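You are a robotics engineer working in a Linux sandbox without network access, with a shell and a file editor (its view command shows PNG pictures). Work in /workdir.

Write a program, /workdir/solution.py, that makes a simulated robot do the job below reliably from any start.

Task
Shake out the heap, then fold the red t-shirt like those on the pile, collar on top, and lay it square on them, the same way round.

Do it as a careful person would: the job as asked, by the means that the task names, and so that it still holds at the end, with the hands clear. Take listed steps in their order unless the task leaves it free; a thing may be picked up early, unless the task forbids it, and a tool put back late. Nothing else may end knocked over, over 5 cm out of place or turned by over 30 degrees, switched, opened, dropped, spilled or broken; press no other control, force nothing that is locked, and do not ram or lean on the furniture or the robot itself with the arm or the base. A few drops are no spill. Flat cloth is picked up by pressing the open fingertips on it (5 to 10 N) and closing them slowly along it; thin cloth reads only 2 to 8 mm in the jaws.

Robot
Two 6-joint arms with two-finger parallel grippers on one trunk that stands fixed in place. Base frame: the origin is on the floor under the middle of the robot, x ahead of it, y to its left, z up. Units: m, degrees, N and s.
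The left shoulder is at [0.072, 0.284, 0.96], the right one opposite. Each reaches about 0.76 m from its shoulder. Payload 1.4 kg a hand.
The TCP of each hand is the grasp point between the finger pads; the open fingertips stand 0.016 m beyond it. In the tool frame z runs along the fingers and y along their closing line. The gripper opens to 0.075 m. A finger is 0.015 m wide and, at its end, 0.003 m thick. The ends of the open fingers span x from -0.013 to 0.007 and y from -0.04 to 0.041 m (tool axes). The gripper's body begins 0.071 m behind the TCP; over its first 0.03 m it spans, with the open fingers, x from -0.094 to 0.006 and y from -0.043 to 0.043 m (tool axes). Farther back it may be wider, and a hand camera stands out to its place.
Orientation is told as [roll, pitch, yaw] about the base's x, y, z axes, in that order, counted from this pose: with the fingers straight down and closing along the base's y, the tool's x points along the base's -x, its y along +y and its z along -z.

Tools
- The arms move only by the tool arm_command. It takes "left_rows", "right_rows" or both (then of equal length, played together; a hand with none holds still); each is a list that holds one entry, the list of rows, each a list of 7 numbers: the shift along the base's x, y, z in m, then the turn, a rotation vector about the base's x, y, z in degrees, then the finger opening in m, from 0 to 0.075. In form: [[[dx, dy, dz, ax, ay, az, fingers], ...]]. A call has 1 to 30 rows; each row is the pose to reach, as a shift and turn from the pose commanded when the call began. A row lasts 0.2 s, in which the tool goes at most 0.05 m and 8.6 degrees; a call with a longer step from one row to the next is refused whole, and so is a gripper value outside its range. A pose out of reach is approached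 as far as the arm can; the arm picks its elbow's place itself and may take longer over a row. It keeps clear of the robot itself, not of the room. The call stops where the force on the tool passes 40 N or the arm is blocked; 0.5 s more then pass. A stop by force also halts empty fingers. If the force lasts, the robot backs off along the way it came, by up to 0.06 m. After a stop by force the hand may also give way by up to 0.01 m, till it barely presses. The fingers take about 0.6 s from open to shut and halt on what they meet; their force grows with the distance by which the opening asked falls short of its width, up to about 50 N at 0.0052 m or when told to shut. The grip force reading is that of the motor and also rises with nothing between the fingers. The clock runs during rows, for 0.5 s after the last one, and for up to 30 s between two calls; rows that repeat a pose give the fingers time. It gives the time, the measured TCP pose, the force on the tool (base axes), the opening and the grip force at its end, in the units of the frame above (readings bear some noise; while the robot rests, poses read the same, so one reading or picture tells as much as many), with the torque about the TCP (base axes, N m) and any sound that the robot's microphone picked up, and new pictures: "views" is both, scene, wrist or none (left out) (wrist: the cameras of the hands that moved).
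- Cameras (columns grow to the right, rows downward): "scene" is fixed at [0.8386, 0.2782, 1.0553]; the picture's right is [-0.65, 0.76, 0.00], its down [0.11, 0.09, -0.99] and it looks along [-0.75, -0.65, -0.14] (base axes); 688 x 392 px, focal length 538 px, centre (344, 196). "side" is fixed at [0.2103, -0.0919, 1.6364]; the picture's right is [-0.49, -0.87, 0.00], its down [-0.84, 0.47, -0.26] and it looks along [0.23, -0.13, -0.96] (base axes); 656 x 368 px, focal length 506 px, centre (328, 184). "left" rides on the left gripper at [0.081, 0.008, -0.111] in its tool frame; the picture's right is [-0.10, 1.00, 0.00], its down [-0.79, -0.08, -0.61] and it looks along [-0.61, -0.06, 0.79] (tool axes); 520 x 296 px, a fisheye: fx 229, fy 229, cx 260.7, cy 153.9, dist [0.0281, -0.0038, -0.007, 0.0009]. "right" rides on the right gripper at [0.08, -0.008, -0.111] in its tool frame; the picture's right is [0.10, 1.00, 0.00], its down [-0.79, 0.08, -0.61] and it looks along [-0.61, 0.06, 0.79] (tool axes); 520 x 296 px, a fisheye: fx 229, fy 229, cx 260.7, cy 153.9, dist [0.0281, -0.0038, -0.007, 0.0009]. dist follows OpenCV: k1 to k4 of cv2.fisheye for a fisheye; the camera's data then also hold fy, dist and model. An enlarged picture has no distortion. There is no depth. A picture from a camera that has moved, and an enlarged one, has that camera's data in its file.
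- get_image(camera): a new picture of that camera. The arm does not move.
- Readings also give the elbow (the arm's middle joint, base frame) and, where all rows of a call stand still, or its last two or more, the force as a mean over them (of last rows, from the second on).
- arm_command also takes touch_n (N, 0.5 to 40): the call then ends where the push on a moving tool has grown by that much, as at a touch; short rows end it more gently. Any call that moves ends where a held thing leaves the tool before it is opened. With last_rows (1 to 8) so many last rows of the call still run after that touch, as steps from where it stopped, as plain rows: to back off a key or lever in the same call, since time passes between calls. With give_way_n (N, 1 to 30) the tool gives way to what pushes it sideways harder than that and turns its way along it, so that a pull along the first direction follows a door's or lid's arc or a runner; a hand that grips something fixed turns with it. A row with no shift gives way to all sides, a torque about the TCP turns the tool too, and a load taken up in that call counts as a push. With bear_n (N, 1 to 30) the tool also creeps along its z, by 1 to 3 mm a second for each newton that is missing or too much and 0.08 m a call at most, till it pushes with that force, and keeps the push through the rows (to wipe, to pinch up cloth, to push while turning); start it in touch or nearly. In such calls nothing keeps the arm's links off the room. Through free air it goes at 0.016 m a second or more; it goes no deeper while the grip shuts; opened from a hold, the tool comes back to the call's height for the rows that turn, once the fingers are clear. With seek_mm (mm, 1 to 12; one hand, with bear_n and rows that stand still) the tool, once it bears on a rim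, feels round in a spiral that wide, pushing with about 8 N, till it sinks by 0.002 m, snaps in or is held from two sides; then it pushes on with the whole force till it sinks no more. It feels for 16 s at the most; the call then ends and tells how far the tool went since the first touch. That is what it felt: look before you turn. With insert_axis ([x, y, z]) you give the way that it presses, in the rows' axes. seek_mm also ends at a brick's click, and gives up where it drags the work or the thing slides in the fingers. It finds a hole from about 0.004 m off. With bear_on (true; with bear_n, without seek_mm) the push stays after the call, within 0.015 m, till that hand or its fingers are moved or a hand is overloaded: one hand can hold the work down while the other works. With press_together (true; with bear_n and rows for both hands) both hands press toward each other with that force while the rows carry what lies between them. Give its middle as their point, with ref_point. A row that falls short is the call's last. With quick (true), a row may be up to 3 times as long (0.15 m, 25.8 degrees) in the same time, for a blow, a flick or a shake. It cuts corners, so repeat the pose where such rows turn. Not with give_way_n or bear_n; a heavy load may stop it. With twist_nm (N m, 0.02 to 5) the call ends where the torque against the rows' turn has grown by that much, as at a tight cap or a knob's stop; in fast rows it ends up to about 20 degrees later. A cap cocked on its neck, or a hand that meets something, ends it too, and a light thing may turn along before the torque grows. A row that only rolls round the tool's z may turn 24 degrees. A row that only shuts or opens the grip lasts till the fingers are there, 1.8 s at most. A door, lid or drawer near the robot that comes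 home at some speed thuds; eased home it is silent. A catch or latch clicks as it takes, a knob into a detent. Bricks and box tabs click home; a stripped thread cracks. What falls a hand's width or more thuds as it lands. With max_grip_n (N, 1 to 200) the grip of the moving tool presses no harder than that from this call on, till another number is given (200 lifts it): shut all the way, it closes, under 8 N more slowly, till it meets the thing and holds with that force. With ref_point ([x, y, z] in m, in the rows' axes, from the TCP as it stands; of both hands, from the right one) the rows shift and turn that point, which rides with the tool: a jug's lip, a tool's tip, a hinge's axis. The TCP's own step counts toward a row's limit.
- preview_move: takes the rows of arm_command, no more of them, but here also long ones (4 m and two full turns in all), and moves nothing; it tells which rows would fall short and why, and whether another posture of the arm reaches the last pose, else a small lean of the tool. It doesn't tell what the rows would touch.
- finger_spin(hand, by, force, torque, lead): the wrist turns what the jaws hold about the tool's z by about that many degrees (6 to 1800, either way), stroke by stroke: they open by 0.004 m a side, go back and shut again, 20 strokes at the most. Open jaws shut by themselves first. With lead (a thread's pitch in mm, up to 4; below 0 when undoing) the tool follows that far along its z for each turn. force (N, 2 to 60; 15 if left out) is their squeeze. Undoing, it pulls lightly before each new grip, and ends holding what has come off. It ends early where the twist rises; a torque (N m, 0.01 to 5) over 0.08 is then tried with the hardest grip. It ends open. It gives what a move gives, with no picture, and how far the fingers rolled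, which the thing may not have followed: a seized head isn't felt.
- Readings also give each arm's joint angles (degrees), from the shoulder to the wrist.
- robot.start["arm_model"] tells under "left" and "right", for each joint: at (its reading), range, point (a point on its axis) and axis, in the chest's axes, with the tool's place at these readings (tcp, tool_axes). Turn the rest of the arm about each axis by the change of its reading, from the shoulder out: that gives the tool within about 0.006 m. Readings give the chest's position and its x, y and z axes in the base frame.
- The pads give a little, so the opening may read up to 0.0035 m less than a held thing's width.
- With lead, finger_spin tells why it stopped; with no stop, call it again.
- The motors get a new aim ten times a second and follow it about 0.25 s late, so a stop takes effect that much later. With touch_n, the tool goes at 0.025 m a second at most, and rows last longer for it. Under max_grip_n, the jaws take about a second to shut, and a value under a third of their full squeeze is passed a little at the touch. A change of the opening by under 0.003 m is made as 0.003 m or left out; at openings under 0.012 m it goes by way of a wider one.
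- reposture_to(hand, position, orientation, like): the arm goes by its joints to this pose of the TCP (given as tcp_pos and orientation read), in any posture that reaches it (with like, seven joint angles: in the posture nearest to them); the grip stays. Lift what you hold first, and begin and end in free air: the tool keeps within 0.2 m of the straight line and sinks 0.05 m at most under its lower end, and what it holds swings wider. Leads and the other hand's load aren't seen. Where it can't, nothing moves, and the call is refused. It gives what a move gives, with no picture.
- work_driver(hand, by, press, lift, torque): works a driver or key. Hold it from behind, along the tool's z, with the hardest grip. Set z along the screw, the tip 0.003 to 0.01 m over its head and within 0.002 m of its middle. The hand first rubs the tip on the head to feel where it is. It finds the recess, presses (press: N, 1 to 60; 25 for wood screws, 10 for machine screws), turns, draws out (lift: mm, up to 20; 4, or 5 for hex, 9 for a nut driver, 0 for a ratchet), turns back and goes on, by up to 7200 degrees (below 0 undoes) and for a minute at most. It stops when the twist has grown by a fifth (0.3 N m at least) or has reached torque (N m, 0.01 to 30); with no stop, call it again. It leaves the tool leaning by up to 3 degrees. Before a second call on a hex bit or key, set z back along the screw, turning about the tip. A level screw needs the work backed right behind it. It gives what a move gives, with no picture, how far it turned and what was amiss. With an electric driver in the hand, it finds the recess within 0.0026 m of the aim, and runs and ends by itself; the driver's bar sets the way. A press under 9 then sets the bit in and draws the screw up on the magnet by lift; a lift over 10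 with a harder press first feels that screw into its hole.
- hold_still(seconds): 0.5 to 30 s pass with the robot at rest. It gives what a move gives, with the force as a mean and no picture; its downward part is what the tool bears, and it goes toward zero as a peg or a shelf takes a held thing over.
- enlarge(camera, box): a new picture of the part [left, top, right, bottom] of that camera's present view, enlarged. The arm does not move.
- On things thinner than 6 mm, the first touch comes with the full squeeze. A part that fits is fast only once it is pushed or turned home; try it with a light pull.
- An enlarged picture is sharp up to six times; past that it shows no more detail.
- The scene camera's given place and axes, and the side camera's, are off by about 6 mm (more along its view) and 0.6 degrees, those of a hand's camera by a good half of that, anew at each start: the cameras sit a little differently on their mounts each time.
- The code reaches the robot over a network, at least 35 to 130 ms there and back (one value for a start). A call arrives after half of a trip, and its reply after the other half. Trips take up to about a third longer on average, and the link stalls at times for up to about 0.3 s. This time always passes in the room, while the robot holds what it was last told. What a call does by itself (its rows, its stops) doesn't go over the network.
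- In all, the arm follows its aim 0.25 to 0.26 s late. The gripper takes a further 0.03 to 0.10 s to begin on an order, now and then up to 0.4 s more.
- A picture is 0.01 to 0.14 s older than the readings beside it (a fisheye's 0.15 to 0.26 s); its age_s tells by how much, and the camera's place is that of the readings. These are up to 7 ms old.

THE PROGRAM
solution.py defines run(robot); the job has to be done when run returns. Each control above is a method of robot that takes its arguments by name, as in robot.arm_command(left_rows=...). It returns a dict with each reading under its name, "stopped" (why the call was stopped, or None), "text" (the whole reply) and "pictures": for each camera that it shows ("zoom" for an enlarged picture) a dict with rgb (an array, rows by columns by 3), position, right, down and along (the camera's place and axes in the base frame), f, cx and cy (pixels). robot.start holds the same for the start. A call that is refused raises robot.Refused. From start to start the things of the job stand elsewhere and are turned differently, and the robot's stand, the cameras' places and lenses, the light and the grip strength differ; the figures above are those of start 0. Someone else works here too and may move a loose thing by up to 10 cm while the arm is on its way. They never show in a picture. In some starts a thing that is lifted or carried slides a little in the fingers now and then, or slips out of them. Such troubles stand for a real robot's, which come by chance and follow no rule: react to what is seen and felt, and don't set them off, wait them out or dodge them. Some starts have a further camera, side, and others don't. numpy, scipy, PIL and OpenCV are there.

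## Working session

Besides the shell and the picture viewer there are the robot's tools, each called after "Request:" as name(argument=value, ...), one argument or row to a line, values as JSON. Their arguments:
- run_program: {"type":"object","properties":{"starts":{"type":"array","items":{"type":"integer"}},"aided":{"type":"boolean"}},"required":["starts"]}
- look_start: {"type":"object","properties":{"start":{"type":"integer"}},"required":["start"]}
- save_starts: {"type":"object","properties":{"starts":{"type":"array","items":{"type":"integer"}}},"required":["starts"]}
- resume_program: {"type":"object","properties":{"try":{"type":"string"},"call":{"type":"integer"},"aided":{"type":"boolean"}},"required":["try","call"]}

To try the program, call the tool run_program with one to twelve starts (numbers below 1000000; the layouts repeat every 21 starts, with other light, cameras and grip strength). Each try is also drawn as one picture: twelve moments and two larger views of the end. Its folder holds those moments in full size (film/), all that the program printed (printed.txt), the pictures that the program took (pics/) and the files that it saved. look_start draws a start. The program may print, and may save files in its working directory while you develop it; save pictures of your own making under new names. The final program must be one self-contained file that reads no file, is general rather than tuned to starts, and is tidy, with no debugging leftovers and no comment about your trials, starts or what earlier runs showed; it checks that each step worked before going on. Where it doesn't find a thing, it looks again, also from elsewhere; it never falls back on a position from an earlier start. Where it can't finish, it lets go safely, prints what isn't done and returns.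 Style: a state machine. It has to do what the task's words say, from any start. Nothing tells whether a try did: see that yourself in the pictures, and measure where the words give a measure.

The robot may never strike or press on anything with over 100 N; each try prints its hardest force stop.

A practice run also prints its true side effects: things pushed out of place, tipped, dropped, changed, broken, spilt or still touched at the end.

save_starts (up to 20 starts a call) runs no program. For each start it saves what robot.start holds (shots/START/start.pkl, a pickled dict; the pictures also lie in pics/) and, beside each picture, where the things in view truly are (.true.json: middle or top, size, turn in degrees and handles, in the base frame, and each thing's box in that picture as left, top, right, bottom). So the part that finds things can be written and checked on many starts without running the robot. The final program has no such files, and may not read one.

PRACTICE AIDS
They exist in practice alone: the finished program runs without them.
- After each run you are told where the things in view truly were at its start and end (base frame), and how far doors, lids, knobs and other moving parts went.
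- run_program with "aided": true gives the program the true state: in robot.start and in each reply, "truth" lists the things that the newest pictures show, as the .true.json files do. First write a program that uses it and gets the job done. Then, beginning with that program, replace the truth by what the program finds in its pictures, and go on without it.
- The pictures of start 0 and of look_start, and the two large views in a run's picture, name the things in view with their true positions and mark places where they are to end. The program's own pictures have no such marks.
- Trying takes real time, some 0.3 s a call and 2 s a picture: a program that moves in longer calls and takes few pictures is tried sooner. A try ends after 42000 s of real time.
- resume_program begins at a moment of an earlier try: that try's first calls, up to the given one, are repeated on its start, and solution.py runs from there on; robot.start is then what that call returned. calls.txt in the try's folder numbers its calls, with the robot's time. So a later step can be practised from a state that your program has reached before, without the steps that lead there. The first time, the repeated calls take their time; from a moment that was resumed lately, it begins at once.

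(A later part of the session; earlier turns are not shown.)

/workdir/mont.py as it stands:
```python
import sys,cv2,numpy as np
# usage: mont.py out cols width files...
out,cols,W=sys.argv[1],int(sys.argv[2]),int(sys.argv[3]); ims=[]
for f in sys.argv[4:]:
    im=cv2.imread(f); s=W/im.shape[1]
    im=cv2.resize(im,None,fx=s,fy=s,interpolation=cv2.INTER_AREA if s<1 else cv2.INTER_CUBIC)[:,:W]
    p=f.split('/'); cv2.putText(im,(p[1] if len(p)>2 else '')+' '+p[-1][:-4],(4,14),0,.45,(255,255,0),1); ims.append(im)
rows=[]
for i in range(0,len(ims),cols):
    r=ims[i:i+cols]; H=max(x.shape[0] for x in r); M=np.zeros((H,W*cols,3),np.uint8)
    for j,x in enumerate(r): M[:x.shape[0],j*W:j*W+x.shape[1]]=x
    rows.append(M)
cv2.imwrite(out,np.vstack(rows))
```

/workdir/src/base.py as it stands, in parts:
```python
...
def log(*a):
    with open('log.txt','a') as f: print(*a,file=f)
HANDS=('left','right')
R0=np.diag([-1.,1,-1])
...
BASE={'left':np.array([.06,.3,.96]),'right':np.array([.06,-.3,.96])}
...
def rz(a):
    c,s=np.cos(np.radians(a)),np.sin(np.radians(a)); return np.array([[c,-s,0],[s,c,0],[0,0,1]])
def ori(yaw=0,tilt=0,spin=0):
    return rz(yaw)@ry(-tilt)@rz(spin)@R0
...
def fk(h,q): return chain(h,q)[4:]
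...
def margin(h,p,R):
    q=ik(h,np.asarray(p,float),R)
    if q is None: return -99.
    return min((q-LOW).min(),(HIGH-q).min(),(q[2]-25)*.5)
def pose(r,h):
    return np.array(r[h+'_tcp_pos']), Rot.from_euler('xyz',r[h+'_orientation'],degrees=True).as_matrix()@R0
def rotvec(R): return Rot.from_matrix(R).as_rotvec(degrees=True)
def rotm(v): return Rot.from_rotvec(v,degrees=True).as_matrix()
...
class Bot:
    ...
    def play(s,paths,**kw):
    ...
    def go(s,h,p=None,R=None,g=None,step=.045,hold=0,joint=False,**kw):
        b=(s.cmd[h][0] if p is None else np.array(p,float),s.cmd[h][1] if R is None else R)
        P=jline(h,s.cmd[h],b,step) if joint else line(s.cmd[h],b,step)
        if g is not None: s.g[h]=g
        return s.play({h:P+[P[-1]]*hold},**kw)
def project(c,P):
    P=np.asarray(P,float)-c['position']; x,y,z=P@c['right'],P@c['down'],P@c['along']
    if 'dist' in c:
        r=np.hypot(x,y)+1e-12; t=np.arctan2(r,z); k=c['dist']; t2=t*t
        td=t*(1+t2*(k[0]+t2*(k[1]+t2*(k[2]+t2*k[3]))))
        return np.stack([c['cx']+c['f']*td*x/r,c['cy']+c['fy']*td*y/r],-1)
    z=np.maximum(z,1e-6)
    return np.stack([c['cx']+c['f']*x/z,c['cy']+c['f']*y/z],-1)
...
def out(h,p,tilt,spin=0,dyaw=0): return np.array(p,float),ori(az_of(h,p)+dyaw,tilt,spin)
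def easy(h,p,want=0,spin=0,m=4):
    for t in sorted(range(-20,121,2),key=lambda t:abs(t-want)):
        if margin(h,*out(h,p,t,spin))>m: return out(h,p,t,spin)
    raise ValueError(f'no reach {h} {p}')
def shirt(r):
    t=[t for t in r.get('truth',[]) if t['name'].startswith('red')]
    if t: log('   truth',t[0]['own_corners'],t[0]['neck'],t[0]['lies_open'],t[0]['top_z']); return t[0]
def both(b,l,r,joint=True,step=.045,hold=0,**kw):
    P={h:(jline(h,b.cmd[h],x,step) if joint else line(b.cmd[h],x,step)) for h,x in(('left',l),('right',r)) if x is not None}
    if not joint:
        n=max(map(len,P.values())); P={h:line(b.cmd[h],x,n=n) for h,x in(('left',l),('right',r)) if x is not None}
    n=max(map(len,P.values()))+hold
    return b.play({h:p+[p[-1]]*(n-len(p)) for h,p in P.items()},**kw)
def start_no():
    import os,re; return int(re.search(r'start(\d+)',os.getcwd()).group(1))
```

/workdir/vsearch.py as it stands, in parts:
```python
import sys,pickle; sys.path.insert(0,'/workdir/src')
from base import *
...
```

```bash
cd /workdir; cat >> src/base.py <<'EOF'
import pickle
class Rec:
    """Dev wrapper: keeps every reply that has pictures."""
    def __init__(s,robot):
        s._r=robot; s.start=robot.start; s.Refused=robot.Refused; s.n=0; s.dump('start',{},robot.start)
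    def dump(s,name,kw,r):
        with open('rec.pkl','ab') as f: pickle.dump((s.n,name,kw,r),f)
    def __getattr__(s,name):
        def call(**kw):
            r=getattr(s._r,name)(**kw); s.n+=1; s.dump(name,kw,r); return r
        return call
def load(run):
    o=[]
    with open(f'/workdir/runs/{run}/rec.pkl','rb') as f:
        while True:
            try: o.append(pickle.load(f))
            except EOFError: return o
def pinch_pose(h,p,psi,m=5):
    """fingers close along heading psi; least lean that is in reach"""
    best=None
    for flip in(0,180,-180):
        for tau in range(-50,46,2):
            R=ori(psi-90+flip,tau); mg=min(margin(h,p,R),margin(h,np.array(p)+[0,0,.06],R))
            if mg>m and (best is None or abs(tau)<best[0]): best=(abs(tau),R)
    return None if best is None else best[1]
EOF
cat > solution.py <<'EOF'
import sys,pickle; sys.path.insert(0,'/workdir/src')
from base import *
VR=fk('right',[61,5,45,82,106,-112]); VL=fk('left',[-17,2,44,81,60,112])
def run(robot):
    robot=Rec(robot); b=Bot(robot); n=start_no(); k=[0,1,2,3,5,6,7,8,9,12,13,14].index(n)
    T={}
    def note(r):
        for t in r.get('truth',[]): T[t['name']]=t
    note(robot.start)
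    both(b,fk('left',[10,0,55,82,90,0]),fk('right',[-22,14,43,74,99,-110]),hold=1,views='wrist'); note(b.r)
    both(b,VL,fk('right',[21,-7,56,83,104,-100]),hold=1,views='wrist'); note(b.r)
    robot.enlarge(camera='right',box=[190,0,330,140])
    s=T['red t-shirt']; tr=T['cardboard flat']; edge=round(s['centre'][0]*20)/20-.1; left=round((s['centre'][1]+.02)*20)/20+.65
    c=np.array(tr['centre']); nrm=rz(tr['yaw']+90)@[1,0,0]; p=c-nrm*.1; p[2]=.78; psi=tr['yaw']+90
    if np.hypot(*(p-BASE['left'])[:2])>0:
        nrm=rz(tr['yaw']+180)@[1,0,0]; p=c+nrm*.13-(rz(tr['yaw']+90)@[.06,0,0]); p[2]=.78; psi=tr['yaw']+180
    R=pinch_pose('left',p,psi); q=np.array([min(edge+.52,.72),left-.01,.783]); R2=pinch_pose('left',q,90)
    b.go('left',p+[0,0,.07],R,g=.05,joint=True,views='wrist'); b.go('left',p); b.go('left',g=0,max_grip_n=15)
    b.go('left',q,R2,step=.03,views='wrist'); b.go('left',g=.04,max_grip_n=200); b.go('left',q+[-.04,0,.08],views='wrist')
    # pinch both sleeves
    cs=np.array(s['centre']); A=sorted([np.array(x) for x in s['own_corners'][2:]],key=lambda x:-x[1]); G={}
    for h,a in zip(HANDS,A):
        d=(cs-a)[:2]; d/=np.linalg.norm(d); p=np.array([*(a[:2]+.012*d),.756])
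        G[h]=easy(h,p,0,m=6) if h=='right' else out(h,p,45)
    op=[.04,.06][k%2]; b.g={h:op for h in HANDS}
    both(b,*[(G[h][0]+[0,0,.1]-.05*G[h][1][:,2],G[h][1]) for h in HANDS],views='wrist')
    meth=k//2%3
    both(b,*[(G[h][0]+[0,0,[.003,-.008,-.014][meth]],G[h][1]) for h in HANDS],joint=False,step=.03,views='wrist')
    b.play({h:[(*b.cmd[h],op*(1-i/8)) for i in range(1,9)] for h in HANDS},views='wrist',**({'bear_n':5} if meth==0 else {}))
    both(b,easy('left',[.42,-.03,1.1],50),easy('right',[.42,-.31,1.1],50),joint=False)
    both(b,out('left',[.45,.2,1.28],85),out('right',[.45,-.2,1.28],85),joint=False,views='both'); shirt(b.r)
    both(b,out('left',[.45,.3,1.28],85),out('right',[.45,-.3,1.28],85),joint=False,step=.01,touch_n=5,views='both'); shirt(b.r)
    w=(pose(b.r,'left')[0][1]-pose(b.r,'right')[0][1])/2-.005; log('w',w); y0=-.06
    def at(x,z,t,**kw): return both(b,easy('left',[x,y0+w,z],t),easy('right',[x,y0-w,z],t),joint=False,**kw)
    if k<6:
        at(.68,1.2,88,hold=3,views='both'); shirt(b.r)
        at(.68,1.14,85); at(max(edge+.04,.27),.775,30,step=.035)
    else:
        at(.24,1.2,70,hold=3,views='both'); shirt(b.r)
        at(.24,1.0,45); at(.45,.82,40); at(.70,.785,50,step=.035)
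    b.play({h:[(*b.cmd[h],.05)] for h in HANDS})
    both(b,*[(b.cmd[h][0]+[0,0,.04]-.06*b.cmd[h][1][:,2],b.cmd[h][1]) for h in HANDS],joint=False)
    b.g={h:.075 for h in HANDS}
    both(b,fk('left',[-10,0,55,82,90,0]),VR,hold=1,views='both'); shirt(b.r)
    robot.enlarge(camera='right',box=[130,0,390,200]); robot.get_image(camera='side')
EOF
cat > fake.py <<'EOF'
"""Kinematic stand-in to catch crashes and unreachable rows: python3 fake.py START..."""
import sys,os,pickle,runpy; sys.path.insert(0,'/workdir/src')
from base import *
class Fake:
    class Refused(Exception): pass
    def __init__(s,n):
        L=pickle.load(open(f'/workdir/runs/006_start{n}/log.pkl','rb')) if n<12 else None
        s.start=pickle.load(open(f'/workdir/shots/{n}/start.pkl','rb')); T={}
        import json,glob
        for f in glob.glob(f'/workdir/shots/{n}/pics/*.true.json'):
            for t in json.load(open(f))['things']: T[t['name']]=t
        for r in L or []:
            for t in r.get('truth',[]): T[t['name']]=t
        s.start['truth']=list(T.values()); s.r=dict(s.start); s.p={h:pose(s.r,h) for h in HANDS}
    def arm_command(s,**kw):
        r=s.r=dict(s.r)
        for h in HANDS:
            if h+'_rows' not in kw: continue
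            rows=np.array(kw[h+'_rows'][0]); k=3 if kw.get('quick') else 1; prev=np.zeros(7)
            for w in rows:
                assert np.linalg.norm(w[:3]-prev[:3])<=.05*k and np.linalg.norm(rotvec(rotm(w[3:6])@rotm(prev[3:6]).T))<=8.6*k,('step',h); prev=w
            s.p[h]=p,R=(s.p[h][0]+w[:3],rotm(w[3:6])@s.p[h][1]); r[h+'_tcp_pos']=list(p); r[h+'_orientation']=list(Rot.from_matrix(R@R0).as_euler('xyz',degrees=True)); r[h+'_gripper_width']=max(w[6],.003)
        r['t']=r['t']+.2*len(rows)+.6; return r
    def __getattr__(s,n): return lambda **kw:s.r
for n in map(int,sys.argv[1:]):
    d=f'/tmp/fake_start{n}'; os.makedirs(d,exist_ok=True); os.chdir(d); os.system('rm -f *'); f=Fake(n)
    try: runpy.run_path('/workdir/solution.py')['run'](f)
    except Exception as e:
        import traceback; print(n,traceback.format_exc().splitlines()[-7:])
    bad=[l for l in open('log.txt') if '!!' in l]; print(n,'t %.0f'%f.r['t'],len(bad),bad[:1],bad[-1:])
EOF
python3 fake.py 0 1 2 3 5 6 7 8 9 12 13 14
```

```text
0 ['  File "/workdir/src/base.py", line 119, in both', "    P={h:(jline(h,b.cmd[h],x,step) if joint else line(b.cmd[h],x,step)) for h,x in(('left',l),('right',r)) if x is not None}", '          ~~~~~^^^^^^^^^^^^^^^^^^^', '  File "/workdir/src/base.py", line 55, in jline', '    P=[fk(h,qa+(qb-qa)*i/n) for i in range(n+1)]', '                ~~^~~', "TypeError: unsupported operand type(s) for -: 'float' and 'NoneType'"]
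0 t 18 8 ['!! margin left 1 [0.631 0.273 0.781] None\n'] ['!! margin left 1 [0.68  0.34  0.863] None\n']
1 ['  File "/workdir/src/base.py", line 119, in both', "    P={h:(jline(h,b.cmd[h],x,step) if joint else line(b.cmd[h],x,step)) for h,x in(('left',l),('right',r)) if x is not None}", '          ~~~~~^^^^^^^^^^^^^^^^^^^', '  File "/workdir/src/base.py", line 55, in jline', '    P=[fk(h,qa+(qb-qa)*i/n) for i in range(n+1)]', '                ~~^~~', "TypeError: unsupported operand type(s) for -: 'float' and 'NoneType'"]
1 t 18 10 ['!! margin left 5 [0.57  0.26  0.782] None\n'] ['!! margin left 1 [0.68  0.34  0.863] None\n']
2 ['  File "/workdir/src/base.py", line 119, in both', "    P={h:(jline(h,b.cmd[h],x,step) if joint else line(b.cmd[h],x,step)) for h,x in(('left',l),('right',r)) if x is not None}", '          ~~~~~^^^^^^^^^^^^^^^^^^^', '  File "/workdir/src/base.py", line 55, in jline', '    P=[fk(h,qa+(qb-qa)*i/n) for i in range(n+1)]', '                ~~^~~', "TypeError: unsupported operand type(s) for -: 'float' and 'NoneType'"]
2 t 18 11 ['!! margin left 2 [0.537 0.189 0.781] None\n'] ['!! margin left 1 [0.68  0.29  0.863] None\n']
3 ['  File "/workdir/src/base.py", line 119, in both', "    P={h:(jline(h,b.cmd[h],x,step) if joint else line(b.cmd[h],x,step)) for h,x in(('left',l),('right',r)) if x is not None}", '          ~~~~~^^^^^^^^^^^^^^^^^^^', '  File "/workdir/src/base.py", line 55, in jline', '    P=[fk(h,qa+(qb-qa)*i/n) for i in range(n+1)]', '                ~~^~~', "TypeError: unsupported operand type(s) for -: 'float' and 'NoneType'"]
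3 t 18 11 ['!! margin left 4 [0.549 0.179 0.781] None\n'] ['!! margin left 1 [0.68  0.29  0.863] None\n']
5 ['  File "/workdir/src/base.py", line 119, in both', "    P={h:(jline(h,b.cmd[h],x,step) if joint else line(b.cmd[h],x,step)) for h,x in(('left',l),('right',r)) if x is not None}", '          ~~~~~^^^^^^^^^^^^^^^^^^^', '  File "/workdir/src/base.py", line 55, in jline', '    P=[fk(h,qa+(qb-qa)*i/n) for i in range(n+1)]', '                ~~^~~', "TypeError: unsupported operand type(s) for -: 'float' and 'NoneType'"]
5 t 18 11 ['!! margin left 1 [0.565 0.211 0.781] None\n'] ['!! margin left 1 [0.68  0.34  0.863] None\n']
6 ['  File "/workdir/src/base.py", line 119, in both', "    P={h:(jline(h,b.cmd[h],x,step) if joint else line(b.cmd[h],x,step)) for h,x in(('left',l),('right',r)) if x is not None}", '          ~~~~~^^^^^^^^^^^^^^^^^^^', '  File "/workdir/src/base.py", line 55, in jline', '    P=[fk(h,qa+(qb-qa)*i/n) for i in range(n+1)]', '                ~~^~~', "TypeError: unsupported operand type(s) for -: 'float' and 'NoneType'"]
6 t 18 10 ['!! margin left 6 [0.569 0.213 0.782] None\n'] ['!! margin left 1 [0.68  0.29  0.863] None\n']
7 ['  File "/workdir/src/base.py", line 119, in both', "    P={h:(jline(h,b.cmd[h],x,step) if joint else line(b.cmd[h],x,step)) for h,x in(('left',l),('right',r)) if x is not None}", '          ~~~~~^^^^^^^^^^^^^^^^^^^', '  File "/workdir/src/base.py", line 55, in jline', '    P=[fk(h,qa+(qb-qa)*i/n) for i in range(n+1)]', '                ~~^~~', "TypeError: unsupported operand type(s) for -: 'float' and 'NoneType'"]
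7 t 19 10 ['!! margin left 5 [0.562 0.225 0.782] None\n'] ['!! margin left 1 [0.68  0.29  0.863] None\n']
8 ['  File "/workdir/src/base.py", line 119, in both', "    P={h:(jline(h,b.cmd[h],x,step) if joint else line(b.cmd[h],x,step)) for h,x in(('left',l),('right',r)) if x is not None}", '          ~~~~~^^^^^^^^^^^^^^^^^^^', '  File "/workdir/src/base.py", line 55, in jline', '    P=[fk(h,qa+(qb-qa)*i/n) for i in range(n+1)]', '                ~~^~~', "TypeError: unsupported operand type(s) for -: 'float' and 'NoneType'"]
8 t 18 10 ['!! margin left 7 [0.561 0.272 0.782] None\n'] ['!! margin left 1 [0.68  0.34  0.863] None\n']
9 ['  File "/workdir/src/base.py", line 119, in both', "    P={h:(jline(h,b.cmd[h],x,step) if joint else line(b.cmd[h],x,step)) for h,x in(('left',l),('right',r)) if x is not None}", '          ~~~~~^^^^^^^^^^^^^^^^^^^', '  File "/workdir/src/base.py", line 55, in jline', '    P=[fk(h,qa+(qb-qa)*i/n) for i in range(n+1)]', '                ~~^~~', "TypeError: unsupported operand type(s) for -: 'float' and 'NoneType'"]
9 t 18 11 ['!! margin left 3 [0.546 0.224 0.781] None\n'] ['!! margin left 1 [0.68  0.34  0.863] None\n']
12 ['  File "/workdir/src/base.py", line 119, in both', "    P={h:(jline(h,b.cmd[h],x,step) if joint else line(b.cmd[h],x,step)) for h,x in(('left',l),('right',r)) if x is not None}", '          ~~~~~^^^^^^^^^^^^^^^^^^^', '  File "/workdir/src/base.py", line 55, in jline', '    P=[fk(h,qa+(qb-qa)*i/n) for i in range(n+1)]', '                ~~^~~', "TypeError: unsupported operand type(s) for -: 'float' and 'NoneType'"]
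12 t 18 10 ['!! margin left 3 [0.566 0.323 0.781] None\n'] ['!! margin left 1 [0.68  0.39  0.863] None\n']
13 ['  File "/workdir/src/base.py", line 119, in both', "    P={h:(jline(h,b.cmd[h],x,step) if joint else line(b.cmd[h],x,step)) for h,x in(('left',l),('right',r)) if x is not None}", '          ~~~~~^^^^^^^^^^^^^^^^^^^', '  File "/workdir/src/base.py", line 55, in jline', '    P=[fk(h,qa+(qb-qa)*i/n) for i in range(n+1)]', '                ~~^~~', "TypeError: unsupported operand type(s) for -: 'float' and 'NoneType'"]
13 t 18 10 ['!! margin left 4 [0.569 0.308 0.781] None\n'] ['!! margin left 1 [0.68  0.39  0.863] None\n']
14 ['  File "/workdir/src/base.py", line 119, in both', "    P={h:(jline(h,b.cmd[h],x,step) if joint else line(b.cmd[h],x,step)) for h,x in(('left',l),('right',r)) if x is not None}", '          ~~~~~^^^^^^^^^^^^^^^^^^^', '  File "/workdir/src/base.py", line 55, in jline', '    P=[fk(h,qa+(qb-qa)*i/n) for i in range(n+1)]', '                ~~^~~', "TypeError: unsupported operand type(s) for -: 'float' and 'NoneType'"]
14 t 18 11 ['!! margin left 4 [0.549 0.193 0.781] None\n'] ['!! margin left 1 [0.68  0.29  0.863] None\n']
```

```bash
cd /workdir; sed -i 's/print(n,traceback.format_exc().splitlines()\[-7:\])/print(n,[l.strip()[:110] for l in traceback.format_exc().splitlines() if "solution" in l or "Error" in l][-2:])/; s/,bad\[:1\],bad\[-1:\])/,bad[:1])/' fake.py
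sed -i 's/min(edge+.52,.72)/min(edge+.52,.69)/; s/(rz(tr\[.yaw.\]+90)@\[.06,0,0\])/(rz(tr["yaw"]+90)@[.075,0,0])/' solution.py; sed -i 's/def pinch_pose(h,p,psi,m=5)/def pinch_pose(h,p,psi,m=2)/; s/range(-50,46,2)/range(-50,49,2)/' src/base.py; python3 fake.py 0 1 2 3 5 6 7 8 9 12 13 14
```

```text
0 t 47 0 []
1 t 48 0 []
2 t 49 0 []
3 t 49 0 []
5 t 48 0 []
6 t 48 9 ['!! margin left 5 [ 0.364 -0.3    0.742] [63.153 86.582 24.631 23.788 90.     0.   ]\n']
7 t 49 0 []
8 t 49 0 []
9 t 49 0 []
12 t 49 0 []
13 t 49 0 []
14 t 49 0 []
```

Request:
run_program(
  starts=[0,1,2,3,5,6,7,8,9,12,13,14],
  aided=true,
)

```text
start 0: the program ran to its end; ended at 59 s after 23 calls; force stops 0; side effects: none; picture: runs/008_start0/film.png
truly, at the start (base frame, m): red t-shirt middle [0.406, -0.313, 0.774], its own corners (two of the hem, then the upper outer ends) [[0.34, -0.314, 0.742], [0.387, -0.317, 0.742], [0.435, -0.407, 0.741], [0.357, -0.24, 0.741]], the middle of its top edge [0.479, -0.313, 0.747], 19% lying open; cardboard flat middle [0.591, 0.096, 0.767], turned -113.0 degrees
truly, at the end (base frame, m): red t-shirt middle [0.572, 0.161, 0.769], its own corners (two of the hem, then the upper outer ends) [[0.637, 0.207, 0.794], [0.737, 0.112, 0.746], [0.699, 0.178, 0.745], [0.354, 0.173, 0.751]], the middle of its top edge [0.535, 0.265, 0.742], 39% lying open

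start 1: the program ran to its end; ended at 62 s after 23 calls; force stops 0; side effects: none; picture: runs/008_start1/film.png
truly, at the start (base frame, m): red t-shirt middle [0.344, -0.327, 0.774], its own corners (two of the hem, then the upper outer ends) [[0.41, -0.326, 0.742], [0.363, -0.323, 0.742], [0.315, -0.233, 0.741], [0.393, -0.4, 0.741]], the middle of its top edge [0.271, -0.327, 0.747], 19% lying open; cardboard flat middle [0.528, 0.086, 0.767], turned -66.0 degrees
truly, at the end (base frame, m): red t-shirt middle [0.327, -0.064, 0.756], its own corners (two of the hem, then the upper outer ends) [[0.468, -0.016, 0.742], [0.384, 0.036, 0.749], [0.296, 0.116, 0.743], [0.341, -0.225, 0.759]], the middle of its top edge [0.401, -0.104, 0.742], 35% lying open

start 2: the program ran to its end; ended at 56 s after 23 calls; force stops 0; side effects: none; picture: runs/008_start2/film.png
truly, at the start (base frame, m): red t-shirt middle [0.344, -0.377, 0.774], its own corners (two of the hem, then the upper outer ends) [[0.41, -0.376, 0.742], [0.363, -0.373, 0.742], [0.315, -0.283, 0.741], [0.393, -0.45, 0.741]], the middle of its top edge [0.271, -0.377, 0.747], 19% lying open; cardboard flat middle [0.493, 0.007, 0.767], turned -101.0 degrees
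truly, at the end (base frame, m): red t-shirt middle [0.338, -0.113, 0.754], its own corners (two of the hem, then the upper outer ends) [[0.529, -0.145, 0.743], [0.382, -0.102, 0.746], [0.294, 0.094, 0.741], [0.352, -0.247, 0.752]], the middle of its top edge [0.39, -0.12, 0.741], 41% lying open

start 3: the program ran to its end; ended at 62 s after 23 calls; force stops 0; side effects: none; picture: runs/008_start3/film.png
truly, at the start (base frame, m): red t-shirt middle [0.344, -0.377, 0.774], its own corners (two of the hem, then the upper outer ends) [[0.41, -0.376, 0.742], [0.363, -0.373, 0.742], [0.315, -0.283, 0.741], [0.393, -0.45, 0.741]], the middle of its top edge [0.271, -0.377, 0.747], 19% lying open; cardboard flat middle [0.524, -0.006, 0.767], turned -72.0 degrees
truly, at the end (base frame, m): red t-shirt middle [0.366, -0.098, 0.751], its own corners (two of the hem, then the upper outer ends) [[0.515, -0.259, 0.753], [0.548, 0.044, 0.75], [0.281, 0.117, 0.741], [0.344, -0.254, 0.773]], the middle of its top edge [0.355, -0.083, 0.742], 59% lying open

start 5: the program ran to its end; ended at 52 s after 23 calls; force stops 0; side effects: none; picture: runs/008_start5/film.png
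truly, at the start (base frame, m): red t-shirt middle [0.406, -0.313, 0.774], its own corners (two of the hem, then the upper outer ends) [[0.34, -0.314, 0.742], [0.387, -0.317, 0.742], [0.435, -0.407, 0.741], [0.357, -0.241, 0.741]], the middle of its top edge [0.479, -0.313, 0.747], 19% lying open; cardboard flat middle [0.61, 0.062, 0.767], turned -76.0 degrees
truly, at the end (base frame, m): red t-shirt middle [0.399, -0.017, 0.752], its own corners (two of the hem, then the upper outer ends) [[0.542, 0.088, 0.747], [0.551, -0.142, 0.742], [0.37, -0.24, 0.747], [0.324, 0.141, 0.76]], the middle of its top edge [0.43, -0.031, 0.746], 50% lying open

start 6: the program ran to its end; ended at 58 s after 23 calls; force stops 0; side effects: none; picture: runs/008_start6/film.png
truly, at the start (base frame, m): red t-shirt middle [0.406, -0.363, 0.774], its own corners (two of the hem, then the upper outer ends) [[0.34, -0.364, 0.742], [0.387, -0.367, 0.742], [0.435, -0.457, 0.741], [0.357, -0.29, 0.741]], the middle of its top edge [0.479, -0.363, 0.747], 19% lying open; cardboard flat middle [0.51, 0.041, 0.767], turned -60.0 degrees
truly, at the end (base frame, m): red t-shirt middle [0.388, -0.055, 0.759], its own corners (two of the hem, then the upper outer ends) [[0.467, -0.094, 0.742], [0.444, -0.144, 0.753], [0.403, -0.219, 0.741], [0.325, 0.112, 0.747]], the middle of its top edge [0.451, -0.024, 0.751], 34% lying open

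start 7: the program ran to its end; ended at 61 s after 24 calls; force stops 0; side effects: none; picture: runs/008_start7/film.png
truly, at the start (base frame, m): red t-shirt middle [0.306, -0.363, 0.774], its own corners (two of the hem, then the upper outer ends) [[0.24, -0.364, 0.742], [0.287, -0.367, 0.742], [0.335, -0.457, 0.741], [0.257, -0.29, 0.741]], the middle of its top edge [0.379, -0.363, 0.747], 19% lying open; cardboard flat middle [0.421, 0.017, 0.767], turned -108.0 degrees
truly, at the end (base frame, m): red t-shirt middle [0.643, -0.021, 0.75], its own corners (two of the hem, then the upper outer ends) [[0.463, 0.136, 0.742], [0.456, -0.159, 0.75], [0.745, -0.236, 0.748], [0.695, 0.142, 0.749]], the middle of its top edge [0.651, -0.032, 0.741], 63% lying open

start 8: the program ran to its end; ended at 59 s after 24 calls; force stops 0; side effects: none; picture: runs/008_start8/film.png
truly, at the start (base frame, m): red t-shirt middle [0.294, -0.327, 0.774], its own corners (two of the hem, then the upper outer ends) [[0.36, -0.326, 0.742], [0.313, -0.323, 0.742], [0.265, -0.233, 0.741], [0.343, -0.4, 0.741]], the middle of its top edge [0.221, -0.327, 0.747], 19% lying open; cardboard flat middle [0.456, 0.084, 0.767], turned -67.0 degrees; folded yellow t-shirt middle [0.401, -0.653, 0.771], turned -110.0 degrees; folded blue t-shirt middle [0.396, -0.657, 0.75], turned -112.0 degrees
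truly, at the end (base frame, m): red t-shirt middle [0.698, -0.062, 0.757], its own corners (two of the hem, then the upper outer ends) [[0.681, -0.011, 0.741], [0.685, 0.046, 0.742], [0.699, 0.111, 0.757], [0.742, -0.25, 0.741]], the middle of its top edge [0.606, -0.082, 0.742], 34% lying open

start 9: the program ran to its end; ended at 52 s after 24 calls; force stops 0; side effects: none; picture: runs/008_start9/film.png
truly, at the start (base frame, m): red t-shirt middle [0.344, -0.327, 0.774], its own corners (two of the hem, then the upper outer ends) [[0.41, -0.326, 0.742], [0.363, -0.323, 0.742], [0.315, -0.233, 0.741], [0.393, -0.4, 0.741]], the middle of its top edge [0.271, -0.327, 0.747], 19% lying open; cardboard flat middle [0.526, 0.038, 0.767], turned -81.0 degrees
truly, at the end (base frame, m): red t-shirt middle [0.665, -0.111, 0.752], its own corners (two of the hem, then the upper outer ends) [[0.562, -0.248, 0.742], [0.501, -0.008, 0.742], [0.677, 0.104, 0.741], [0.737, -0.249, 0.751]], the middle of its top edge [0.616, -0.092, 0.758], 50% lying open

start 12: the program ran to its end; ended at 58 s after 24 calls; force stops 0; side effects: none; picture: runs/008_start12/film.png
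truly, at the start (base frame, m): red t-shirt middle [0.294, -0.277, 0.774], its own corners (two of the hem, then the upper outer ends) [[0.36, -0.276, 0.742], [0.313, -0.273, 0.742], [0.265, -0.183, 0.741], [0.343, -0.35, 0.741]], the middle of its top edge [0.221, -0.277, 0.747], 19% lying open; cardboard flat middle [0.477, 0.136, 0.767], turned -109.0 degrees; folded yellow t-shirt middle [0.437, -0.66, 0.771], turned -68.0 degrees; folded blue t-shirt middle [0.439, -0.668, 0.75], turned -70.0 degrees
truly, at the end (base frame, m): red t-shirt middle [0.694, -0.056, 0.754], its own corners (two of the hem, then the upper outer ends) [[0.686, 0.013, 0.741], [0.691, 0.041, 0.743], [0.699, 0.119, 0.742], [0.739, -0.224, 0.741]], the middle of its top edge [0.607, -0.079, 0.742], 36% lying open

start 13: the program ran to its end; ended at 63 s after 24 calls; force stops 0; side effects: none; picture: runs/008_start13/film.png
truly, at the start (base frame, m): red t-shirt middle [0.356, -0.263, 0.774], its own corners (two of the hem, then the upper outer ends) [[0.29, -0.264, 0.742], [0.337, -0.267, 0.742], [0.385, -0.357, 0.741], [0.307, -0.19, 0.741]], the middle of its top edge [0.429, -0.263, 0.747], 19% lying open; cardboard flat middle [0.487, 0.104, 0.767], turned -97.0 degrees
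truly, at the end (base frame, m): red t-shirt middle [0.632, -0.035, 0.748], its own corners (two of the hem, then the upper outer ends) [[0.444, 0.137, 0.747], [0.424, -0.182, 0.749], [0.723, -0.261, 0.744], [0.702, 0.131, 0.765]], the middle of its top edge [0.631, -0.035, 0.742], 70% lying open

start 14: the program ran to its end; ended at 59 s after 24 calls; force stops 0; side effects: none; picture: runs/008_start14/film.png
truly, at the start (base frame, m): red t-shirt middle [0.294, -0.377, 0.774], its own corners (two of the hem, then the upper outer ends) [[0.36, -0.376, 0.742], [0.313, -0.373, 0.742], [0.265, -0.283, 0.741], [0.343, -0.45, 0.741]], the middle of its top edge [0.221, -0.377, 0.747], 19% lying open; cardboard flat middle [0.484, -0.007, 0.767], turned -91.0 degrees; folded yellow t-shirt middle [0.455, -0.719, 0.771], turned -105.0 degrees; folded blue t-shirt middle [0.451, -0.728, 0.75], turned -108.0 degrees
truly, at the end (base frame, m): red t-shirt middle [0.684, -0.065, 0.756], its own corners (two of the hem, then the upper outer ends) [[0.702, 0.005, 0.742], [0.665, 0.046, 0.742], [0.7, 0.092, 0.751], [0.741, -0.234, 0.741]], the middle of its top edge [0.583, -0.097, 0.742], 37% lying open
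```

```bash
cd /workdir; for s in 0 1 2 3 5 6 7 8 9 12 13 14; do R=runs/008_start$s; echo $s $(stat -c '%y' $R/solution.py $R/log.txt | cut -c12-19) $(grep '^w ' $R/log.txt|cut -c1-8); done; cut -c1-150 runs/008_start0/log.txt | tail -n +5; ls runs/008_start0/pics/*.png | xargs -n1 basename | tr '\n' ' '
```

```text
0 14:31:25 14:49:28 w 0.2184
1 14:32:01 14:53:56 w 0.1577
2 14:31:27 14:49:56 w 0.1732
3 14:31:28 14:53:05 w 0.1699
5 14:31:27 14:48:30 w 0.1808
6 14:32:01 14:52:17 w 0.1486
7 14:31:27 14:50:18 w 0.1903
8 14:32:01 14:52:35 w 0.1582
9 14:32:01 14:47:58 w 0.1699
12 14:31:26 14:50:58 w 0.1601
13 14:32:02 14:53:43 w 0.1910
14 14:32:04 14:52:41 w 0.1459
t12.6 l cmd [0.573 0.245 0.85 ] err [0. 1. 1.] [-0.3 -0.1  0.3] F [-1.7, -0.1, -1.8] w 0.05 0.0 real 13 
t13.6 l cmd [0.573 0.245 0.78 ] err [-1.  0. -6.] [-0.2  0.8  0.1] F [7.4, -0.1, -0.8] w 0.05 0.0 real 2 
t17.9 l cmd [0.573 0.245 0.78 ] err [-1.  2. -3.] [0.5 0.1 0.3] F [-0.7, -0.5, 0.9] w 0.004 16.2 real 10 
t19.6 l cmd [0.69  0.34  0.783] err [-10.  -5.   4.] [ 0.   2.2 -1.2] F [-11.0, -0.8, 2.8] w 0.004 15.6 real 8 
t20.6 l cmd [0.69  0.34  0.783] err [-2. -2.  6.] [ 0.1  0.4 -0.8] F [-6.5, -1.1, 0.7] w 0.0399 0.1 real 3 
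t21.6 l cmd [0.65  0.34  0.863] err [-0. -1.  1.] [ 0.   0.4 -0.6] F [7.3, 1.0, 2.1] w 0.0399 0.1 real 3 
t26.0 l cmd [ 0.347 -0.219  0.891] err [ 0.  2. -8.] [ 0.9  0.8 -0.2] F [1.8, -4.6, -0.5] w 0.0399 0.1 real 12 
t26.0 r cmd [ 0.431 -0.396  0.906] err [1. 0. 5.] [-0.4 -0.7  0.6] F [0.8, 0.6, 1.9] w 0.0401 0.1 real 12 
t27.6 l cmd [ 0.364 -0.25   0.759] err [ 4. -6. 19.] [-2.1 -0.8 -0.2] F [-2.9, 4.3, 3.9] w 0.0401 0.0 real 22 
t27.6 r cmd [ 0.431 -0.396  0.759] err [ 3. -1.  6.] [-0.5 -0.9  0.5] F [-0.7, 0.1, 1.7] w 0.0401 0.1 real 22 
t37.5 l cmd [ 0.364 -0.25   0.759] err [ 28. -50.  18.] [-6.6 -3.4 -0. ] F [-3.8, 5.1, 6.3] w 0.0036 49.6 real 508 
t37.5 r cmd [ 0.431 -0.396  0.759] err [ 4.  1. -1.] [ 0.3 -0.9  0.1] F [-1.6, 0.1, 7.3] w 0.0 38.8 real 508 
t40.2 l cmd [ 0.42 -0.03  1.1 ] err [-14.  23. -58.] [ 6.   6.  -0.4] F [-2.9, 2.7, -3.2] w 0.0034 50.1 real 104 
t40.2 r cmd [ 0.42 -0.31  1.1 ] err [ -4.  -2. -20.] [-0.1  1.2 -0.5] F [2.4, -1.3, 1.9] w 0.0 38.0 real 104 
t42.2 l cmd [0.45 0.2  1.28] err [-14.  20. -61.] [ 2.9  9.5 -0.1] F [0.2, -0.5, -3.6] w 0.0032 50.2 real 64 
t42.2 r cmd [ 0.45 -0.2   1.28] err [ -6.  -3. -21.] [ 0.2  1.6 -0.7] F [-3.4, -2.5, -4.1] w 0.0 39.1 real 64 
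   truth [[0.455, 0.263, 0.906], [0.513, 0.187, 0.762], [0.48, 0.269, 0.811], [0.458, 0.224, 1.17]] [0.516, 0.287, 1.027] 0.12 1.206
t43.7 l cmd [0.45 0.3  1.28] err [-14. -66. -61.] [  1.2   9.7 -13. ] F [0.3, 0.4, 0.5] w 0.0032 50.4 real 50 stopped in row 3 (left hand): the force 
t43.7 r cmd [ 0.45 -0.3   1.28] err [ -4.  87. -20.] [ 0.1  1.4 12.2] F [0.1, -0.7, -0.5] w 0.0 38.4 real 50 stopped in row 3 (left hand): the force o
   truth [[0.44, 0.246, 0.904], [0.485, 0.188, 0.761], [0.447, 0.242, 0.81], [0.458, 0.238, 1.171]] [0.482, 0.298, 1.021] 0.11 1.207
w 0.21845
t46.1 l cmd [0.68  0.158 1.2  ] err [-1. -0. -3.] [ 0.5  0.5 -0.6] F [-4.9, 1.3, -3.6] w 0.0032 50.1 real 61 
t46.1 r cmd [ 0.68  -0.278  1.2  ] err [-3.  3.  1.] [0.  0.  0.4] F [-4.5, 0.6, -1.8] w 0.0 38.2 real 61 
   truth [[0.711, 0.186, 0.883], [0.758, 0.103, 0.746], [0.727, 0.175, 0.788], [0.71, 0.161, 1.147]] [0.741, 0.223, 1.003] 0.13 1.185
t47.1 l cmd [0.68  0.158 1.14 ] err [  3.  -1. -11.] [ 0.4  1.3 -0.6] F [5.3, -0.9, 1.2] w 0.0032 49.9 real 27 
t47.1 r cmd [ 0.68  -0.278  1.14 ] err [-1.  3.  4.] [-0.   0.   0.4] F [-2.2, 1.2, 0.5] w 0.0 38.8 real 27 
t50.8 l cmd [0.34  0.158 0.775] err [ 9. -1.  9.] [-0.7 -2.1  0.4] F [-1.5, 0.9, 1.1] w 0.0032 50.1 real 108 
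t50.8 r cmd [ 0.34  -0.278  0.775] err [2. 0. 2.] [ 0.  -0.5 -0. ] F [-0.7, 0.6, -0.4] w 0.0 38.7 real 108 
t52.0 l cmd [0.34  0.158 0.775] err [ 6. -0.  6.] [-0.6 -1.4  0.4] F [-0.5, 0.9, 1.3] w 0.05 0.1 real 30 
t52.0 r cmd [ 0.34  -0.278  0.775] err [1. 1. 1.] [ 0.1 -0.2  0.2] F [-0.2, -0.4, 0.9] w 0.0498 0.1 real 30 
t53.3 l cmd [0.313 0.172 0.867] err [-1.  3. -2.] [0.3 0.3 0.4] F [-0.9, -0.9, -3.8] w 0.05 0.0 real 20 
t53.3 r cmd [ 0.31  -0.281  0.867] err [-2.  1. -4.] [-0.   0.4  0.2] F [0.2, -1.0, -2.7] w 0.0498 0.1 real 20 
t58.3 l cmd [0.373 0.355 1.208] err [ 2. -1.  2.] [ 0.  -0.7 -0.4] F [-1.4, -0.5, -1.8] w 0.075 0.1 real 15 
t58.3 r cmd [ 0.313 -0.019  1.29 ] err [ 1.  1. -1.] [ 0.5  0.2 -0.3] F [0.3, -1.9, -4.5] w 0.0749 0.0 real 15 
   truth [[0.637, 0.207, 0.794], [0.737, 0.112, 0.746], [0.699, 0.178, 0.745], [0.354, 0.173, 0.751]] [0.535, 0.265, 0.742] 0.39 0.823
000_left.png 000_right.png 000_scene.png 000_side.png 001_left.png 001_right.png 002_left.png 002_right.png 004_zoom.png 005_left.png 009_left.png 012_left.png 013_left.png 013_right.png 015_left.png 015_right.png 016_left.png 016_right.png 019_left.png 019_right.png 019_scene.png 020_left.png 020_right.png 020_scene.png 021_left.png 021_right.png 021_scene.png 027_left.png 027_right.png 027_scene.png 028_zoom.png 029_side.png 
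```

```bash
cd /workdir
cat > top.py <<'EOF'
import sys; sys.path.insert(0,'/workdir/src')
from base import *
def topview(c,box=(.15,.85,-.42,.28),res=.0016,z=.745):
    X,Y=np.meshgrid(np.arange(box[1],box[0],-res),np.arange(box[3],box[2],-res),indexing='ij')
    uv=project(c,np.stack([X,Y,0*X+z],-1)).astype(np.float32)
    return cv2.remap(c['rgb'],uv[...,0],uv[...,1],cv2.INTER_CUBIC)[...,::-1].copy()
def sheet(ims,cols,out='/workdir/view/a.jpg'):
    while len(ims)%cols: ims.append(np.zeros_like(ims[0]))
    cv2.imwrite(out,np.vstack([np.hstack(ims[i:i+cols]) for i in range(0,len(ims),cols)]))
EOF
python3 - <<'EOF'
from top import *
ims=[]
for s in [0,1,2,3,5,6,7,8,9,12,13,14]:
    L=load(f'008_start{s}'); z=[x for x in L if x[1]=='enlarge'][-1][3]
    im=topview(z['pictures']['zoom']); cv2.putText(im,str(s),(5,25),0,.8,(0,255,255),2)
    t=[t for x in L for t in x[3].get('truth',[]) if t['name'][0]=='r'][-1]
    for i,p in enumerate(t['own_corners']+[t['neck']]): cv2.circle(im,(int((.28-p[1])/.0016),int((.85-p[0])/.0016)),3,[(255,0,0),(255,0,0),(0,255,0),(0,255,0),(255,255,255)][i],-1)
    ims.append(im)
sheet(ims,4)
EOF
```

```text
(no output)
```

View /workdir/view/a.jpg

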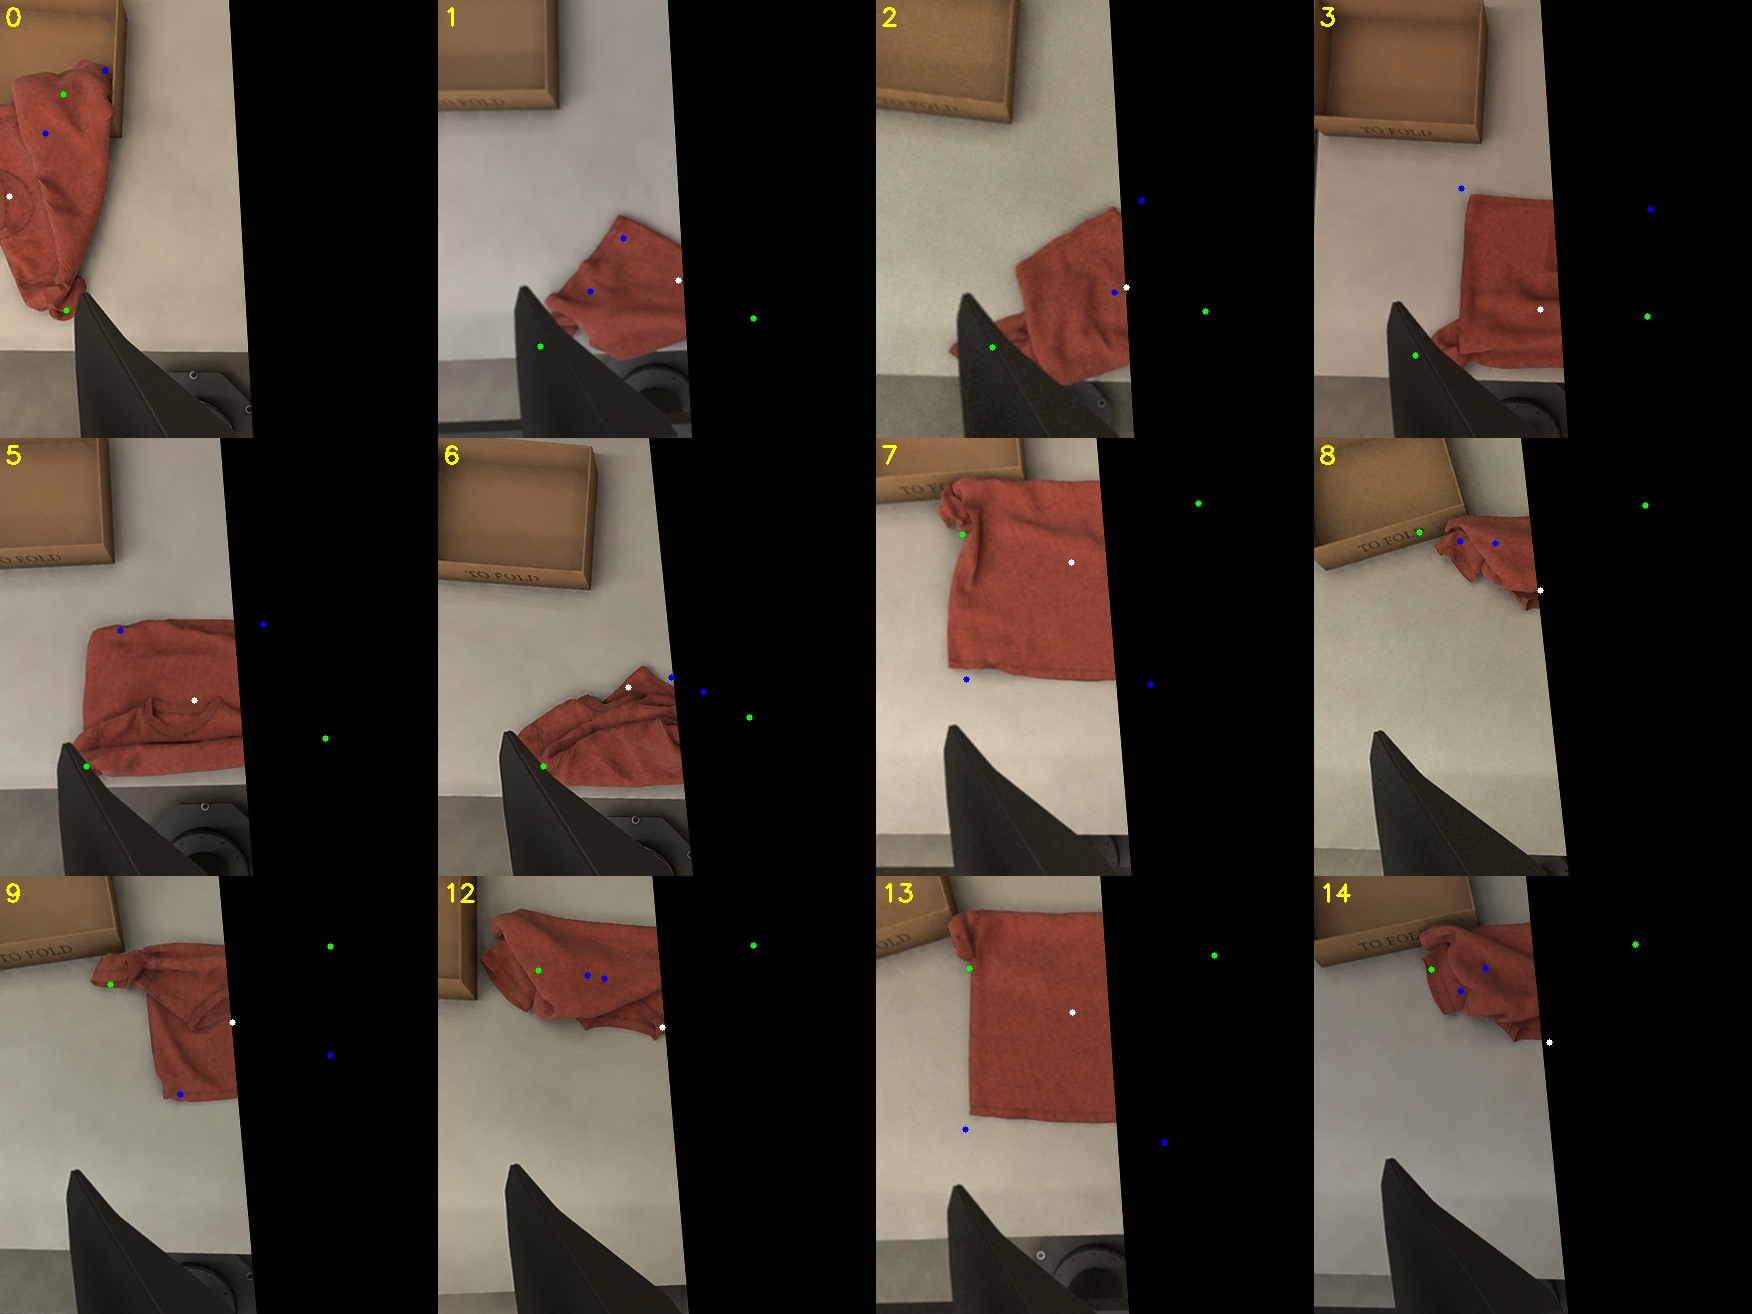

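```bash
cd /workdir; R=runs/008_start13/pics; ls $R/*.png | xargs -n1 basename | tail -12 | tr '\n' ' '; cat $R/*29_zoom.json; python3 mont.py view/a.jpg 3 560 $R/028_right.png $R/029_zoom.png $R/030_side.png $R/004_zoom.png $R/002_left.png $R/002_right.png $R/013_left.png $R/015_left.png $R/016_left.png $R/013_right.png $R/015_right.png $R/016_right.png
```

```text
019_scene.png 020_left.png 020_right.png 020_scene.png 021_left.png 021_right.png 021_scene.png 028_left.png 028_right.png 028_scene.png 029_zoom.png 030_side.png {"position": [0.3169, -0.0994, 1.3996], "right": [0.055, -0.8098, -0.584], "down": [-0.9978, -0.0659, -0.0028], "along": [-0.0362, 0.5829, -0.8117], "f": 342.9, "cx": 261.7, "cy": 375.0, "age_s": 0.213}
```

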